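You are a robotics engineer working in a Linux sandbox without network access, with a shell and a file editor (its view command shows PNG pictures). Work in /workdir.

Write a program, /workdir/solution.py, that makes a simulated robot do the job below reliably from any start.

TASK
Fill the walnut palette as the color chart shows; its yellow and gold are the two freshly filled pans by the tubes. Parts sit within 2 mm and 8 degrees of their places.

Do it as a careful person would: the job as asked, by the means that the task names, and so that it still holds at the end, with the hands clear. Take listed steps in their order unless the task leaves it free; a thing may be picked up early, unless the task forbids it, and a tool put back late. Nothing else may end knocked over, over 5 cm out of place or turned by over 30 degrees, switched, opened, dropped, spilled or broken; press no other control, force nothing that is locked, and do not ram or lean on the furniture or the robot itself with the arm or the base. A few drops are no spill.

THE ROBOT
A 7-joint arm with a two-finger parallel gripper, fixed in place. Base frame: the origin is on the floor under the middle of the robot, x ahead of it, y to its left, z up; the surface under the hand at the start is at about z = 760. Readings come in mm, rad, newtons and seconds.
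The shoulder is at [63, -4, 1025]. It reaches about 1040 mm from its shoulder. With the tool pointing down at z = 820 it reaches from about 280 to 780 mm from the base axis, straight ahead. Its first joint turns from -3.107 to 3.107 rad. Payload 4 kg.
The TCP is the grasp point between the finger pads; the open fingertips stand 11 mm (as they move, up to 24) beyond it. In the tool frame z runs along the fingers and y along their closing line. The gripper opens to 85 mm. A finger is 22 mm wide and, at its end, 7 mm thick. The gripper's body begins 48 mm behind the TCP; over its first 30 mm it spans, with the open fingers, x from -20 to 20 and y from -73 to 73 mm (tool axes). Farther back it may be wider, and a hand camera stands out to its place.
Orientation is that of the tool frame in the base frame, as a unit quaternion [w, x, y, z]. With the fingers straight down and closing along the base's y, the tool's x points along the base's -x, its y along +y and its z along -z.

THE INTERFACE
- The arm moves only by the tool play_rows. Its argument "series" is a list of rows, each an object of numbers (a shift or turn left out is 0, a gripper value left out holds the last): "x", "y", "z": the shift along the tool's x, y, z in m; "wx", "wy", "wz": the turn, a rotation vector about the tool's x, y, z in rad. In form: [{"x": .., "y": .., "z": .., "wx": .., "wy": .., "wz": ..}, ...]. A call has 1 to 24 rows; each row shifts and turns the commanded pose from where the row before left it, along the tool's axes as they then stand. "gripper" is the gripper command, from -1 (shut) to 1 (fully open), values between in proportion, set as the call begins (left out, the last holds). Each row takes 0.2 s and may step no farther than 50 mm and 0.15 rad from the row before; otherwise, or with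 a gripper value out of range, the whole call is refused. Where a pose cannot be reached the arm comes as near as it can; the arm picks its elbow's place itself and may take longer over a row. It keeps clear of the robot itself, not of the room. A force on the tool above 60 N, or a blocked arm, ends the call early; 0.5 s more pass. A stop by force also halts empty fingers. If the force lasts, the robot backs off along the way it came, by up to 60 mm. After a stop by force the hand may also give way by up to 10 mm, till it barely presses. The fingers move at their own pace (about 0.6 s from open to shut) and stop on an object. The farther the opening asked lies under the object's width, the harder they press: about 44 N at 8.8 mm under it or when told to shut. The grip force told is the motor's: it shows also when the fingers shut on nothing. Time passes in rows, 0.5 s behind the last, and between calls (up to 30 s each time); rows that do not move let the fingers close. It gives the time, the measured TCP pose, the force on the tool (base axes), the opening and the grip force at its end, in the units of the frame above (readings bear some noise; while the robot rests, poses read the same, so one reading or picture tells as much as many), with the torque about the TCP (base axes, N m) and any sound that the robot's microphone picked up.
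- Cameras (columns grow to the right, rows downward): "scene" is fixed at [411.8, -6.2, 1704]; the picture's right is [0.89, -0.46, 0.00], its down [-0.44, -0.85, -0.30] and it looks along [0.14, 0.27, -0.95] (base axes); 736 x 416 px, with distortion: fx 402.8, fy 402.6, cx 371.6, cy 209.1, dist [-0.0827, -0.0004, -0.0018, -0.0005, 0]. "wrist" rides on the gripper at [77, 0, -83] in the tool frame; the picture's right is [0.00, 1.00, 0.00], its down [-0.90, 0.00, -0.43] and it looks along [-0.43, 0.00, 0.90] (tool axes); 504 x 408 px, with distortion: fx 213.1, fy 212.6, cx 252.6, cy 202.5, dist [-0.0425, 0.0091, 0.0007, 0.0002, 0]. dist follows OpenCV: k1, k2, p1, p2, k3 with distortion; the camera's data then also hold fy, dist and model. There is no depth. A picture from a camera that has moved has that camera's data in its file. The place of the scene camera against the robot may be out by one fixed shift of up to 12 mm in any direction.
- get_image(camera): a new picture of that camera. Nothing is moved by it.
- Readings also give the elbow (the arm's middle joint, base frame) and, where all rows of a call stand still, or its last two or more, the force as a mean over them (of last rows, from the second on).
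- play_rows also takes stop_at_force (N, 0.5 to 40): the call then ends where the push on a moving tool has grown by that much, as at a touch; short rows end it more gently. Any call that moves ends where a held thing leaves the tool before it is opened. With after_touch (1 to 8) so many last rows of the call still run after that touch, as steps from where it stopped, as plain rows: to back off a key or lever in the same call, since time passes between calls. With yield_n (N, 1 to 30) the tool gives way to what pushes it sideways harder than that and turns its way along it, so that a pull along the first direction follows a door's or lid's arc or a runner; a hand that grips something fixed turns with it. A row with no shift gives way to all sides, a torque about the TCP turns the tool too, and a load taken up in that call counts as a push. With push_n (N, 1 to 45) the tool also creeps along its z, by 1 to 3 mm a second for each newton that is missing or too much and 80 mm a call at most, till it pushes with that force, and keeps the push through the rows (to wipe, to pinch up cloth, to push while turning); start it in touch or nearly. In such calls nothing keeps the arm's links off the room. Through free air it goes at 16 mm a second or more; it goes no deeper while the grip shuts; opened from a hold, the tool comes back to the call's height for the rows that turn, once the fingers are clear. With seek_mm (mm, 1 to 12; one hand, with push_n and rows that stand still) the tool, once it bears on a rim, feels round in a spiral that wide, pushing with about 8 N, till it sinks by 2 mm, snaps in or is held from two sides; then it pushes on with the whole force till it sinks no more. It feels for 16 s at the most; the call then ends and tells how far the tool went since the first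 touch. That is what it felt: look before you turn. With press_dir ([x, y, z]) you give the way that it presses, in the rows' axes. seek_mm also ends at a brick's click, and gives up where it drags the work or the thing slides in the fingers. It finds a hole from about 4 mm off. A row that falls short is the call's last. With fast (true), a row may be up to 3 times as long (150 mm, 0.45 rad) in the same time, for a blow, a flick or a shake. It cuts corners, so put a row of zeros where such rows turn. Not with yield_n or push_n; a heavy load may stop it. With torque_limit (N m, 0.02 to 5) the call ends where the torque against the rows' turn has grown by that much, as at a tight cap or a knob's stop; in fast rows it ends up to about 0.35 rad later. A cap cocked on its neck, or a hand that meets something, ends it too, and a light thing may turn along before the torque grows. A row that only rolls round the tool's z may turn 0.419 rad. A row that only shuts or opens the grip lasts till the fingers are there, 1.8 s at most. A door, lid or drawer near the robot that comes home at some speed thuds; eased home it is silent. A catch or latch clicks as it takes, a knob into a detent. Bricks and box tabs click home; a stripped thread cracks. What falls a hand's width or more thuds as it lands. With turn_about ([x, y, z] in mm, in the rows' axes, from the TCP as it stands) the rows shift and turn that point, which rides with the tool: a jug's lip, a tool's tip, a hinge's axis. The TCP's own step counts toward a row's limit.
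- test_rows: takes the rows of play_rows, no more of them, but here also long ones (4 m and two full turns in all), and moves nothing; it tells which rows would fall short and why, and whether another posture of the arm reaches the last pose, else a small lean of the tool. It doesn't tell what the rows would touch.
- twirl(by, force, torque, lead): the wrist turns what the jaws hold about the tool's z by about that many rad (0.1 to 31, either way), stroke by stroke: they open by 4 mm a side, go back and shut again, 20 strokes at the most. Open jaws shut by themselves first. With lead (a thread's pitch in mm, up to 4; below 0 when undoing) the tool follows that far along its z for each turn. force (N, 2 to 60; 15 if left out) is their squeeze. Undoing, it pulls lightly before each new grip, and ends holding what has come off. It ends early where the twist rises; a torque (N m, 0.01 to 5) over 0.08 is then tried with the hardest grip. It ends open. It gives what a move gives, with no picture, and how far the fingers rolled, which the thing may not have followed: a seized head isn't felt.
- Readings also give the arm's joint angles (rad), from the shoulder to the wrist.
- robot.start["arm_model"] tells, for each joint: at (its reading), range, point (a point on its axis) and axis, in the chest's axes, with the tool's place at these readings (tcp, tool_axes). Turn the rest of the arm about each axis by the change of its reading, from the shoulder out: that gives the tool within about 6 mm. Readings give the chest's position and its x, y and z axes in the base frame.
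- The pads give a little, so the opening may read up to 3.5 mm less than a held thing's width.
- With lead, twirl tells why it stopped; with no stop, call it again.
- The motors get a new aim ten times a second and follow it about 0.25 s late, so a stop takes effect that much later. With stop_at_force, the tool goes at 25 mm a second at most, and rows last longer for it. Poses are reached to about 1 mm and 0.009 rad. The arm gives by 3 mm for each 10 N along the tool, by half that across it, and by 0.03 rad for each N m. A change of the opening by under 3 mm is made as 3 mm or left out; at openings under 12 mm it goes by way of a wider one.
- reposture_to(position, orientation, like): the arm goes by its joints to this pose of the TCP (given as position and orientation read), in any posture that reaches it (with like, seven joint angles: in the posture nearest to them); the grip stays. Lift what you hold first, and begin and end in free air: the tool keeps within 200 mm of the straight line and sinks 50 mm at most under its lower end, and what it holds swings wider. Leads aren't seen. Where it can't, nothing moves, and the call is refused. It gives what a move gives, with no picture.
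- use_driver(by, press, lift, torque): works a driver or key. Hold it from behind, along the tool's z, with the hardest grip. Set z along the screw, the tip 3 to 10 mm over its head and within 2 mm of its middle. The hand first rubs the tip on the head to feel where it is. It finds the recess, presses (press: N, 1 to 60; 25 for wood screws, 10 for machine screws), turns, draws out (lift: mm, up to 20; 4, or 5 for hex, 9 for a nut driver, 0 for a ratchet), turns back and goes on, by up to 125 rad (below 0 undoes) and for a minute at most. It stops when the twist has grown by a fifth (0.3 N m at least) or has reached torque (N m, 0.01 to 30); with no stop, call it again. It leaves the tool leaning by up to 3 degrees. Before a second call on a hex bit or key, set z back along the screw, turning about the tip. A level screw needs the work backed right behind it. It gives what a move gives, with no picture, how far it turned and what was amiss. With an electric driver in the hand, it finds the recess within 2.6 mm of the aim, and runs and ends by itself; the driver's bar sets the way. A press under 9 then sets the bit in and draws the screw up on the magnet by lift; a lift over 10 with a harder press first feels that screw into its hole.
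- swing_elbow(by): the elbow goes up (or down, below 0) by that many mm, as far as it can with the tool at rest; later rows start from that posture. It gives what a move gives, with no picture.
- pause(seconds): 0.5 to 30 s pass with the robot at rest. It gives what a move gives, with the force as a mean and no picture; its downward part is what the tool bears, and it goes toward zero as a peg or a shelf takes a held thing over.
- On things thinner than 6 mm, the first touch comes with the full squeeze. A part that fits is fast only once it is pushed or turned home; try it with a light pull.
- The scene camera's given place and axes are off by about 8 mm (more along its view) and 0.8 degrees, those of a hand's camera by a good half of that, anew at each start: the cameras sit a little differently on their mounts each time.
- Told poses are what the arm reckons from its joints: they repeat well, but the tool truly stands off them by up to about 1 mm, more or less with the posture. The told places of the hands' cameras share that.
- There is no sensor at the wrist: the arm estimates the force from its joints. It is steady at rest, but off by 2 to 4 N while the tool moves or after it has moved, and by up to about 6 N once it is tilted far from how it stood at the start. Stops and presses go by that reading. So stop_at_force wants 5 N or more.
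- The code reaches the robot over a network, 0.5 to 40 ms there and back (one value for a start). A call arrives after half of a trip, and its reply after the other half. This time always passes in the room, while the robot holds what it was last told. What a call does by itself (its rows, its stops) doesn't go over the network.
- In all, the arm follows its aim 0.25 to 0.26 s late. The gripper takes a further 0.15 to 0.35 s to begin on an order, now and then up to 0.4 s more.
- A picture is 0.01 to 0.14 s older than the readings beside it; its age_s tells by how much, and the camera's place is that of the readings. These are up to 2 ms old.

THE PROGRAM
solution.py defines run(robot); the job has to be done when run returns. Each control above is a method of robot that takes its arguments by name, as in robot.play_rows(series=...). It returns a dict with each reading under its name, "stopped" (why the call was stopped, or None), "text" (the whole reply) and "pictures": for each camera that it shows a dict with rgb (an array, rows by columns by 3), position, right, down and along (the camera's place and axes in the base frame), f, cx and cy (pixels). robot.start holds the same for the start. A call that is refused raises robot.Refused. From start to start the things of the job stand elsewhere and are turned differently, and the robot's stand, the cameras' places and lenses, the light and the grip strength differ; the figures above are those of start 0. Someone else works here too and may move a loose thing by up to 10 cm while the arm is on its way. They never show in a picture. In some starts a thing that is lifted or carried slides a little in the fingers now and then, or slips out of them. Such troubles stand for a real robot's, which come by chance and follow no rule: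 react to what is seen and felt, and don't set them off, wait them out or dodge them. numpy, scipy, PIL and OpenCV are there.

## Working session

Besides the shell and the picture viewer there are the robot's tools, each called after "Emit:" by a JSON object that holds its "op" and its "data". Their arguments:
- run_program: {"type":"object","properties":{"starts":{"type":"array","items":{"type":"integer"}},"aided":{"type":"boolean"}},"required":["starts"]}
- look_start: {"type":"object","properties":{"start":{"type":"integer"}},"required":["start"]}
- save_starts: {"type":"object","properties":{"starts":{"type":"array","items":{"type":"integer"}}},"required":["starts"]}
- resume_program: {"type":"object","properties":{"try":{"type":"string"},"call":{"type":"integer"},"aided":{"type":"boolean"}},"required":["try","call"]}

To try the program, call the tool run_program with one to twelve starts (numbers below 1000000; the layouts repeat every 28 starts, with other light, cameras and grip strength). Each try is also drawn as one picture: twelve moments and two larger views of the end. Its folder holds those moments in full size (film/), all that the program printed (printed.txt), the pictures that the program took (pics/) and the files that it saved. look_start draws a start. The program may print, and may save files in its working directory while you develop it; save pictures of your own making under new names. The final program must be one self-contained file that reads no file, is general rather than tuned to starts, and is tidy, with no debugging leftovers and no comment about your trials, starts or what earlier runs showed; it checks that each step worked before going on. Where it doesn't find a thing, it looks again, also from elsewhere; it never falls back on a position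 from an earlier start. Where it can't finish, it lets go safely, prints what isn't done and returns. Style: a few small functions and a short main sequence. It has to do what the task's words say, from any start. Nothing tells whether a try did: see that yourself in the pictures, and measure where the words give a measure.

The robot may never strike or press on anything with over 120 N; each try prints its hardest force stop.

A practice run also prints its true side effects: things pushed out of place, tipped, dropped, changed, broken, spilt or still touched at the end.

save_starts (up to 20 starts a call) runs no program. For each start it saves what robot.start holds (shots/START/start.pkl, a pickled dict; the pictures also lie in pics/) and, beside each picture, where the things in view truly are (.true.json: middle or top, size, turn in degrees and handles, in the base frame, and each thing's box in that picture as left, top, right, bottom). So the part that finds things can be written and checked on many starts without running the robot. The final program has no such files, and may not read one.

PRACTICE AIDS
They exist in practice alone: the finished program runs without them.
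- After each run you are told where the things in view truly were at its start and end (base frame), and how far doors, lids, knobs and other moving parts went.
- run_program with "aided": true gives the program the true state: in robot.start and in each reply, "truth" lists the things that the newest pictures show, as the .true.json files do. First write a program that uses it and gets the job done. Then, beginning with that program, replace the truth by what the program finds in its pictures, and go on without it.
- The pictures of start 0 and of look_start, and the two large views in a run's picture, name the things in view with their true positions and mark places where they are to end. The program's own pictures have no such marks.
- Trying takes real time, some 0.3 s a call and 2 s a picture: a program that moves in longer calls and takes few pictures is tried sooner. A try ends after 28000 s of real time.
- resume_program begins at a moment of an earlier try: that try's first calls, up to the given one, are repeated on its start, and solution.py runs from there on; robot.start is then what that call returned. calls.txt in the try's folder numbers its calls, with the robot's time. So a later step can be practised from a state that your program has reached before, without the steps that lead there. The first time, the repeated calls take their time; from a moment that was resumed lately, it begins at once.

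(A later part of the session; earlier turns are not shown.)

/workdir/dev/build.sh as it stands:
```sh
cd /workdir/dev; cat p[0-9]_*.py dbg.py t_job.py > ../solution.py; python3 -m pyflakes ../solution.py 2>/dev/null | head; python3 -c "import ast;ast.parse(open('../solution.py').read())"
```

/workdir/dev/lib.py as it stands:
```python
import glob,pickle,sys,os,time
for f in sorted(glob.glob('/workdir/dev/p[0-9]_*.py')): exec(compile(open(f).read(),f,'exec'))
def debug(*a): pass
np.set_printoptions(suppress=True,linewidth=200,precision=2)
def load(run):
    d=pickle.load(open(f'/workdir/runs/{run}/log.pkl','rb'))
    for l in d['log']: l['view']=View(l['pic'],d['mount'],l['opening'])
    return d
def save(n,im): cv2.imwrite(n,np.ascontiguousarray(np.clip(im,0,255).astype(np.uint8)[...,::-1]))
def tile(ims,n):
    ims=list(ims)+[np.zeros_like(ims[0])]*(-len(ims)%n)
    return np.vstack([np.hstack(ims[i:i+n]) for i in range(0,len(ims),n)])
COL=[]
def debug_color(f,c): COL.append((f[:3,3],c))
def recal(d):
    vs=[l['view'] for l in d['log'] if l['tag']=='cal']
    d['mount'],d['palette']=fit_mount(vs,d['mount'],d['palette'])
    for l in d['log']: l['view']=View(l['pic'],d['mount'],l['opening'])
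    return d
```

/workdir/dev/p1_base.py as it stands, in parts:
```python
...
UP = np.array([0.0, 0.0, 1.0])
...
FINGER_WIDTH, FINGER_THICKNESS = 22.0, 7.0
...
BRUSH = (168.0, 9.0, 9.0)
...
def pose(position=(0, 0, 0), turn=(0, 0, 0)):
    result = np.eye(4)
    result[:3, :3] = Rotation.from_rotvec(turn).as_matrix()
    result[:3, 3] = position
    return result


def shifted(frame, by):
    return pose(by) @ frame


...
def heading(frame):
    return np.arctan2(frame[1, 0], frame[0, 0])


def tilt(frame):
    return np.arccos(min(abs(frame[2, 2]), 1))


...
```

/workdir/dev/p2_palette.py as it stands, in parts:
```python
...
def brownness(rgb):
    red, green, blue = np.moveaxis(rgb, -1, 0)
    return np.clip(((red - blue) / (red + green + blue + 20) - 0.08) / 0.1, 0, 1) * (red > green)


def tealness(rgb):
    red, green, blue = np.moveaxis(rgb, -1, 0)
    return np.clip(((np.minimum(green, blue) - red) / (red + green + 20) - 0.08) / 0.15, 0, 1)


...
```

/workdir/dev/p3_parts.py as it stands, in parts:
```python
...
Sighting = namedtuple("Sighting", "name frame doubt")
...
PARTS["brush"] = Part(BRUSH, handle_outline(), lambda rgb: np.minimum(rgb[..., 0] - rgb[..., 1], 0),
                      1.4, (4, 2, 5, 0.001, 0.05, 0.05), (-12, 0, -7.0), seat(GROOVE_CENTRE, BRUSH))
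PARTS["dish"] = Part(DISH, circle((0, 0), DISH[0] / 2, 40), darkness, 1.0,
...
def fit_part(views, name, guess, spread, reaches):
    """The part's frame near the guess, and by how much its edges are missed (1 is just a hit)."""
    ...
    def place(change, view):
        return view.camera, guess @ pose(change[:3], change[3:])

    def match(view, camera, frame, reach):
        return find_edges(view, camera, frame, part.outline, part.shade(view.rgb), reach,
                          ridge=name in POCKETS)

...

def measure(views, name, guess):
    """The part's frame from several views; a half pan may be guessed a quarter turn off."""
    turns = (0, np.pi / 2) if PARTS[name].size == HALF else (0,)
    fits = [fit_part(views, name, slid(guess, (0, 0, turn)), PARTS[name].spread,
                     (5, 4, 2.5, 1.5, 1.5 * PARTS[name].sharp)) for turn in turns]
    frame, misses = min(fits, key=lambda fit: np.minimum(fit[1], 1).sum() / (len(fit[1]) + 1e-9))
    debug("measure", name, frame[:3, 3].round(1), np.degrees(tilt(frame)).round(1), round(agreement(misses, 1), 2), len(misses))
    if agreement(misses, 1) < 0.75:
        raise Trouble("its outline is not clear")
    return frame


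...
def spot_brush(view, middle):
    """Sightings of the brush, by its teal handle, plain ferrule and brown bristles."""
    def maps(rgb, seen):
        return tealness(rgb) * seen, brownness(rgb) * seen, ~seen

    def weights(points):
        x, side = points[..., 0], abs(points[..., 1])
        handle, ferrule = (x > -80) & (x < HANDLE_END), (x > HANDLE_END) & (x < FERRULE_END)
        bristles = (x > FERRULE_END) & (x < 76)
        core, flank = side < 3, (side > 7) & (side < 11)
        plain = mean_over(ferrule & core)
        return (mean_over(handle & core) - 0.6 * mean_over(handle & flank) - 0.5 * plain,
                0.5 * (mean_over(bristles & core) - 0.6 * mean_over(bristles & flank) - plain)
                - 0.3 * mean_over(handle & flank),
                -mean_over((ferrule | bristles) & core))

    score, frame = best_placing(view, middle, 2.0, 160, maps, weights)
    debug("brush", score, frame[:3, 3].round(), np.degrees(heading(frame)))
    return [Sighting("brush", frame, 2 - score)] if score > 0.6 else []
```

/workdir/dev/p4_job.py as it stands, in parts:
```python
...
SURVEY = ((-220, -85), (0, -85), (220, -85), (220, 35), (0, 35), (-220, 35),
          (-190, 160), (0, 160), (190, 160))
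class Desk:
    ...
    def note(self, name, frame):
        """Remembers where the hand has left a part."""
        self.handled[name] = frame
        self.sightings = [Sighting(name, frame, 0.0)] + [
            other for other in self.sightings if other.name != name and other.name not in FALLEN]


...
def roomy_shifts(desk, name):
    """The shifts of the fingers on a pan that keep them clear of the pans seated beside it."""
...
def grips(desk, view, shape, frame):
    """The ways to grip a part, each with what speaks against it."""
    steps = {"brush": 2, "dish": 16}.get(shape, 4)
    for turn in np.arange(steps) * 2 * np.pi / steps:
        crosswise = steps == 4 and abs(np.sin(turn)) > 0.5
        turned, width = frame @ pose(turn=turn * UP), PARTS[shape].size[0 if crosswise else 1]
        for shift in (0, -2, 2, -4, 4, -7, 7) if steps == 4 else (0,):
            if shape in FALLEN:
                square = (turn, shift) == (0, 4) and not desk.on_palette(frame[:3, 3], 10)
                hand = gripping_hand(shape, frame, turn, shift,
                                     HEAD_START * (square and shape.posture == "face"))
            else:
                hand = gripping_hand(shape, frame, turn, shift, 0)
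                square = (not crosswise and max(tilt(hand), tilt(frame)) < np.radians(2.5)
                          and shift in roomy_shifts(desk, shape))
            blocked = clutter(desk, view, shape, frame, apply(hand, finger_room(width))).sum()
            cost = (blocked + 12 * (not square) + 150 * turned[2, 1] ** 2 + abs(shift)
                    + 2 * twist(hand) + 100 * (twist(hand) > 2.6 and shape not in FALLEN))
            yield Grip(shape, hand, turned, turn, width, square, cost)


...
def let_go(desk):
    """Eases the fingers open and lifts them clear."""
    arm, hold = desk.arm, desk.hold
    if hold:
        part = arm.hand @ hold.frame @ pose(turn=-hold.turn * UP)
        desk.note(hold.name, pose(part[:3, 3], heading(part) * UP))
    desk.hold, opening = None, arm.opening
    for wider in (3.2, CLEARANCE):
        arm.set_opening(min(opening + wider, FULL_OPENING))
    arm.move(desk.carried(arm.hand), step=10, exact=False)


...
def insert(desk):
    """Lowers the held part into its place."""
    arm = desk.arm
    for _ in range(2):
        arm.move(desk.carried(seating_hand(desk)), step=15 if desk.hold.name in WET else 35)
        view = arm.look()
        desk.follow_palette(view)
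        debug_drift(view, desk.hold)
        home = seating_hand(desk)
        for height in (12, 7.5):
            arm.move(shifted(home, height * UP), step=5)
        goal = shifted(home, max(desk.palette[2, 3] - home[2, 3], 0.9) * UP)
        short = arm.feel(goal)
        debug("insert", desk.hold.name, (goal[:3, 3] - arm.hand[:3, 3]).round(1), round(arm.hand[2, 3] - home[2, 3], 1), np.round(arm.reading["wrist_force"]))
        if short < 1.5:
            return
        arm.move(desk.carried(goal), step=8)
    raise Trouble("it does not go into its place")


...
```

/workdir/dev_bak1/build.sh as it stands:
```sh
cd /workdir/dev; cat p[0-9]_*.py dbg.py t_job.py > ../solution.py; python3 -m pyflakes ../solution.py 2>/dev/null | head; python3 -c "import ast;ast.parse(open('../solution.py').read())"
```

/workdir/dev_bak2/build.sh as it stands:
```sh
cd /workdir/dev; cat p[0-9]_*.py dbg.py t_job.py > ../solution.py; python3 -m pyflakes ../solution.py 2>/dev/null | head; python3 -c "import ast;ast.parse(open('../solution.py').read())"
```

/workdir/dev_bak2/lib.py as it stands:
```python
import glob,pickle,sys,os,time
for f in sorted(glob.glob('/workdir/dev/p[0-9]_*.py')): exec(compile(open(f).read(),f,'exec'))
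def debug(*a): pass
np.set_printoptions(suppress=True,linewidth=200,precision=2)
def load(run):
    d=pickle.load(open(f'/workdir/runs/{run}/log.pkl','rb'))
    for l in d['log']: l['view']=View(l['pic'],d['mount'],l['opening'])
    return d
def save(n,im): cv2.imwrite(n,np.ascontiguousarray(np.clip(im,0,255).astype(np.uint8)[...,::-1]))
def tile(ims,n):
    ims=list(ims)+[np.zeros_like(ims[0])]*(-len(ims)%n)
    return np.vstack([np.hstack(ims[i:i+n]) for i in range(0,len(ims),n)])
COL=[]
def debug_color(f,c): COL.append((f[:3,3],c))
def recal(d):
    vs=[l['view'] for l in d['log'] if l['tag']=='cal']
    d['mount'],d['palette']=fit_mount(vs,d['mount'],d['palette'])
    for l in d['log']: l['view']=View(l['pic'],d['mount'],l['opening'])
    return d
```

View /tmp/a.png

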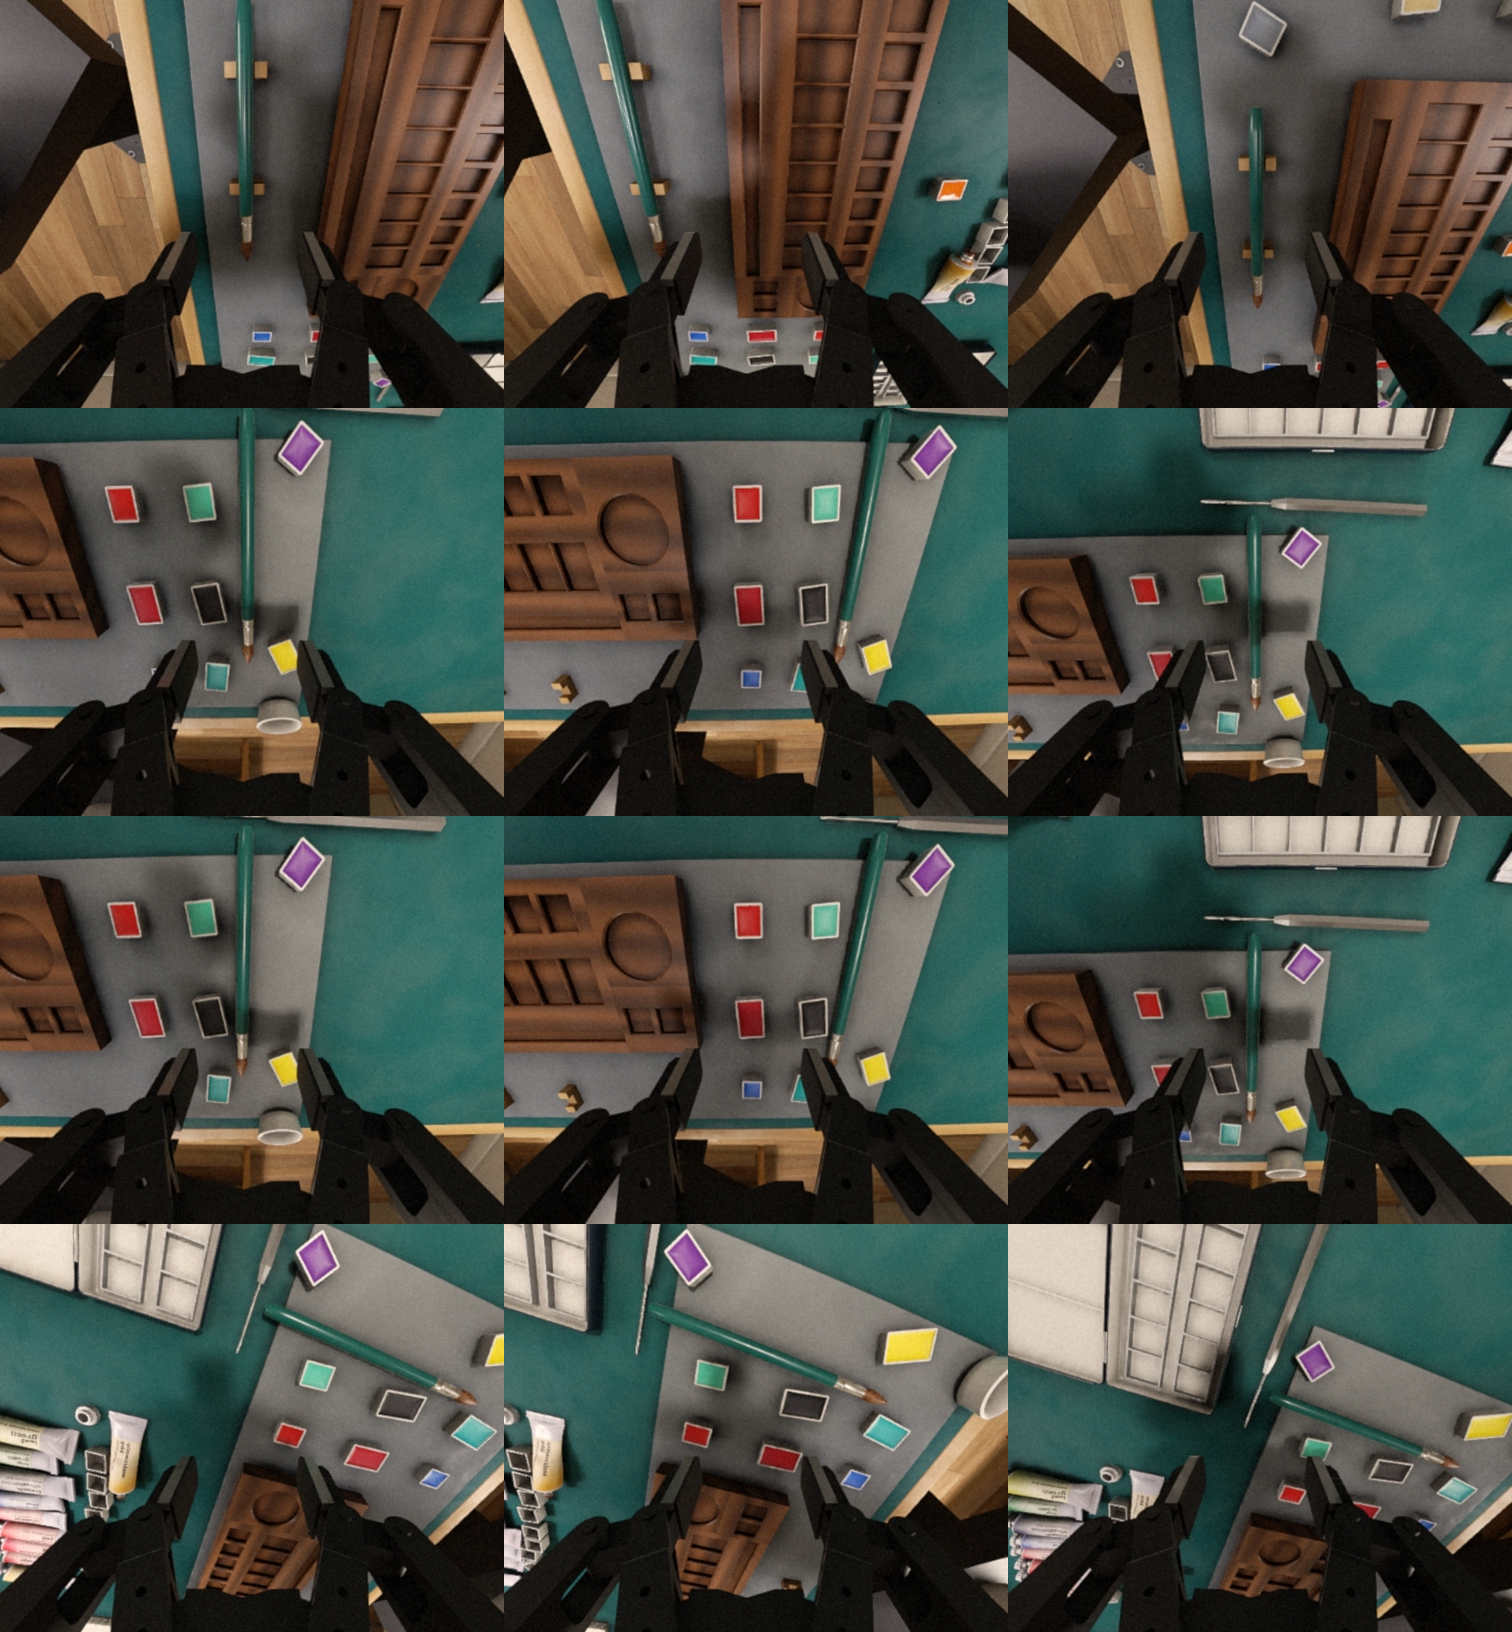

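```bash
cd /workdir/dev; python3 - <<'E'
def rep(s,a,b):
    assert s.count(a)==1,(s.count(a),a)
    return s.replace(a,b)
s=open('p3_parts.py').read()
s=rep(s,'''        return tealness(rgb) * seen, brownness(rgb) * seen, ~seen
''','''        narrow = cv2.morphologyEx(tealness(rgb), cv2.MORPH_TOPHAT, np.ones((9, 9)))
        return narrow * seen, brownness(rgb) * seen, ~seen
''')
s=rep(s,"by its teal handle,","by its narrow teal handle,")
s=rep(s,"(-12, 0, -7.0)","(-12, 0, -7.5)")
open('p3_parts.py','w').write(s)
s=open('p4_job.py').read()
s=rep(s,'''        desk.note(hold.name, pose(part[:3, 3], heading(part) * UP))
''','''        place = np.minimum(part[:3, 3], (np.inf, np.inf, desk.palette[2, 3]))
        desk.note(hold.name, pose(place, heading(part) * UP))
''')
s=rep(s,'''                square = (not crosswise and max(tilt(hand), tilt(frame)) < np.radians(2.5)
                          and shift in roomy_shifts(desk, shape))
''','''                level = max(tilt(hand), tilt(frame)) < np.radians(12 if shape == "brush" else 2.5)
                square = level and not crosswise and shift in roomy_shifts(desk, shape)
''')
s=rep(s,'''        goal = shifted(home, max(desk.palette[2, 3] - home[2, 3], 0.9) * UP)
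''','''        lowest = home[2, 3] - FINGER_WIDTH / 2 * np.sin(tilt(home))
        goal = shifted(home, max(desk.palette[2, 3] - lowest, 0.9) * UP)
''')
s=rep(s,'"""Lowers the held part into its place."""','"""Lowers the held part till it, or the fingers, nearly bear on the palette."""')
open('p4_job.py','w').write(s)
E
cat > /tmp/e7.py <<'E'
exec(open('/workdir/dev/lib.py').read())
import re
cv2.setNumThreads(0)
from multiprocessing import Pool
def job(run):
    d=load(run); pal=d['palette']; out=[]; true=None
    L=open(f'/workdir/runs/{run}/debug.txt').read().split('\n')
    idx=[int(m[1]) for m in (re.match(r'\[\d+ p(\d+)\] brush',l) for l in L) if m][:7]
    ms=[m for m in (re.match(r'\[\d+ p(\d+)\] measure brush \[(.*?)\] \S+ (\S+)',l) for l in L) if m and float(m[3])>.85]
    true=np.array(ms[0][2].split(),float)
    spots=[(u,v) for u,v in SURVEY if v<100]+[(0,0)]
    for i,(u,v) in zip(idx,spots):
        for s in spot_brush(d['log'][i]['view'],pal@pose((u,v,-5))):
            out.append((round(2-float(s.doubt),2),np.linalg.norm(s.frame[:2,3]-true[:2])<10))
    return run,[s for s,t in out if t],[s for s,t in out if not t]
if __name__=='__main__':
    runs=[r.split('/')[-2] for r in sorted(glob.glob('/workdir/runs/01[47]*/log.pkl'))]
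    with Pool(2) as p:
        for r in p.map(job,runs): print(*r)
E
cd /tmp; OMP_NUM_THREADS=1 python3 e7.py
```

```text
014_start0 [0.99, 0.8] [0.77, 0.72, 0.69, 0.89]
014_start13 [1.17, 0.95, 0.91] [0.72, 0.67, 0.67, 0.66]
014_start17 [1.17, 0.84, 0.99] [0.67, 0.7]
014_start19 [1.13, 0.82] [0.66, 0.71, 1.03, 1.11]
014_start20 [1.24, 1.02, 1.16] [0.71]
014_start21 [1.12, 0.83, 1.01] [0.66, 0.62, 0.66, 0.61]
014_start24 [1.23, 0.93, 1.19] [0.71, 0.61]
014_start25 [1.22, 0.91, 1.17] [0.99]
014_start26 [1.17, 0.79, 1.06] [0.62, 0.75, 0.97]
014_start29 [1.13, 0.96, 1.1] [0.63, 0.73]
017_start0 [1.07, 0.82, 0.98] [0.71, 0.63, 0.67]
017_start25 [1.27, 0.97, 1.1] [0.99]
017_start28 [1.24, 0.94, 1.24] [0.66]
017_start30 [1.25, 0.9] [1.06, 1.02]
017_start31 [1.14, 0.82, 1.04] [0.64, 0.67]
017_start32 [1.36, 1.08, 1.39] []
017_start33 [1.25, 1.02, 0.91] [0.71, 0.95]
017_start34 [1.32, 0.96, 1.2] [0.61, 0.6, 0.65]
017_start35 [1.04, 0.85] [0.61, 1.05, 1.05]
017_start36 [1.15, 0.99, 1.08] [0.7]
017_start37 [0.92, 0.64] [0.77, 0.78, 0.73, 0.93]
017_start38 [1.25, 0.99, 1.09] [0.68, 0.75]
```

```bash
cd /tmp; sed -e 's/out.append((round(2-float(s.doubt),2),np/out.append(((round(2-float(s.doubt),2),i,apply(inverse(pal),s.frame[:3,3])[:2].round().tolist(),round(np.degrees(wrap(heading(s.frame)-heading(pal))))),np/' -e 's/\[s for s,t in out if t\],\[s for s,t in out if not t\]/max(s for s,t in out if t),[s for s,t in out if not t and s[0]>.85]/' -e "s#sorted(glob.glob('/workdir/runs/01\[47\]\*/log.pkl'))#['/x/%s/y'%k for k in '014_start0 014_start19 014_start25 014_start26 017_start30 017_start33 017_start35 017_start37'.split()]#" e7.py > e8.py; OMP_NUM_THREADS=1 python3 e8.py
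```

```text
014_start0 (0.99, 7, [-24.0, -113.0], 0) [(0.89, 15, [50.0, -148.0], 0)]
014_start19 (1.13, 7, [-24.0, -111.0], 0) [(1.03, 9, [218.0, 71.0], -180), (1.11, 15, [212.0, 72.0], -180)]
014_start25 (1.22, 8, [-24.0, -113.0], 0) [(0.99, 10, [240.0, 69.0], -177)]
014_start26 (1.17, 7, [-24.0, -111.0], 0) [(0.97, 9, [232.0, 69.0], -177)]
017_start30 (1.25, 7, [-24.0, -111.0], 0) [(1.06, 9, [232.0, 71.0], 177), (1.02, 15, [226.0, 72.0], 177)]
017_start33 (1.25, 14, [-22.0, -111.0], 0) [(0.95, 16, [234.0, 71.0], -177)]
017_start35 (1.04, 7, [-24.0, -111.0], 0) [(1.05, 9, [230.0, 71.0], -180), (1.05, 15, [228.0, 72.0], -180)]
017_start37 (0.92, 7, [-24.0, -113.0], 0) [(0.93, 15, [220.0, -152.0], -9)]
```

```bash
cd /tmp; python3 - <<'E'
s=open('e7.py').read()
s=s.replace("out.append((round(2-float(s.doubt),2),","f,mi=fit_part([d['log'][i]['view']],'brush',s.frame@pose(4*UP),(4,3,1e-3,1e-3,1e-3,0.05),(5,3,2))\n            out.append(((round(2-float(s.doubt),2),round(float(1-np.minimum(mi,1).mean()),2) if len(mi) else 0),")
s=s.replace("[s for s,t in out if not t]","[s for s,t in out if not t and s[0]>.75]")
open('e8.py','w').write(s)
E
OMP_NUM_THREADS=1 python3 e8.py
```

```text
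014_start0 [(0.99, 0.77), (0.8, 0.51)] [(0.77, 0.49), (0.89, 0.27)]
014_start13 [(1.17, 0.72), (0.95, 0.52), (0.91, 0.7)] []
014_start17 [(1.17, 0.8), (0.84, 0.79), (0.99, 0.76)] []
014_start19 [(1.13, 0.6), (0.82, 0.59)] [(1.03, 0.1), (1.11, 0.17)]
014_start20 [(1.24, 0.77), (1.02, 0.57), (1.16, 0.77)] []
014_start21 [(1.12, 0.81), (0.83, 0.65), (1.01, 0.66)] []
014_start24 [(1.23, 0.69), (0.93, 0.75), (1.19, 0.73)] []
014_start25 [(1.22, 0.78), (0.91, 0.59), (1.17, 0.76)] [(0.99, 0.11)]
014_start26 [(1.17, 0.68), (0.79, 0.81), (1.06, 0.64)] [(0.97, 0.18)]
014_start29 [(1.13, 0.8), (0.96, 0.66), (1.1, 0.75)] []
017_start0 [(1.07, 0.74), (0.82, 0.61), (0.98, 0.66)] []
017_start25 [(1.27, 0.73), (0.97, 0.54), (1.1, 0.73)] [(0.99, 0.09)]
017_start28 [(1.24, 0.75), (0.94, 0.59), (1.24, 0.8)] []
017_start30 [(1.25, 0.68), (0.9, 0.59)] [(1.06, 0.12), (1.02, 0.22)]
017_start31 [(1.14, 0.78), (0.82, 0.69), (1.04, 0.63)] []
017_start32 [(1.36, 0.74), (1.08, 0.53), (1.39, 0.79)] []
017_start33 [(1.25, 0.85), (1.02, 0.6), (0.91, 0.78)] [(0.95, 0.19)]
017_start34 [(1.32, 0.74), (0.96, 0.49), (1.2, 0.8)] []
017_start35 [(1.04, 0.7), (0.85, 0.62)] [(1.05, 0.12), (1.05, 0.3)]
017_start36 [(1.15, 0.76), (0.99, 0.56), (1.08, 0.79)] []
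017_start37 [(0.92, 0.81), (0.64, 0.77)] [(0.77, 0.4), (0.78, 0.2), (0.93, 0.4)]
017_start38 [(1.25, 0.72), (0.99, 0.53), (1.09, 0.77)] []
```

```bash
cd /workdir/dev; python3 - <<'E'
def rep(s,a,b):
    assert s.count(a)==1,(s.count(a),a)
    return s.replace(a,b)
s=open('p3_parts.py').read()
s=rep(s,'''    debug("brush", score, frame[:3, 3].round(), np.degrees(heading(frame)))
    return [Sighting("brush", frame, 2 - score)] if score > 0.6 else []
''','''    frame, misses = fit_part([view], "brush", shifted(frame, BRUSH[2] / 2 * UP),
                             (4, 3, 1e-3, 1e-3, 1e-3, 0.05), (5, 3, 2))
    debug("brush", score, frame[:3, 3].round(), np.degrees(heading(frame)), misfit(misses))
    return [Sighting("brush", frame, 2 - score + misfit(misses))] if score > 0.6 else []
''')
s=rep(s,"key=lambda fit: np.minimum(fit[1], 1).sum() / (len(fit[1]) + 1e-9))","key=lambda fit: misfit(fit[1]))")
s=rep(s,'''def measure(views''','''def misfit(misses):
    """From 0, where all edges are hit exactly, to 1, where none is hit."""
    return np.minimum(misses, 1).mean() if len(misses) else 1.0


def measure(views''')
open('p3_parts.py','w').write(s)
E
sh build.sh
```

```text
(no output)
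```

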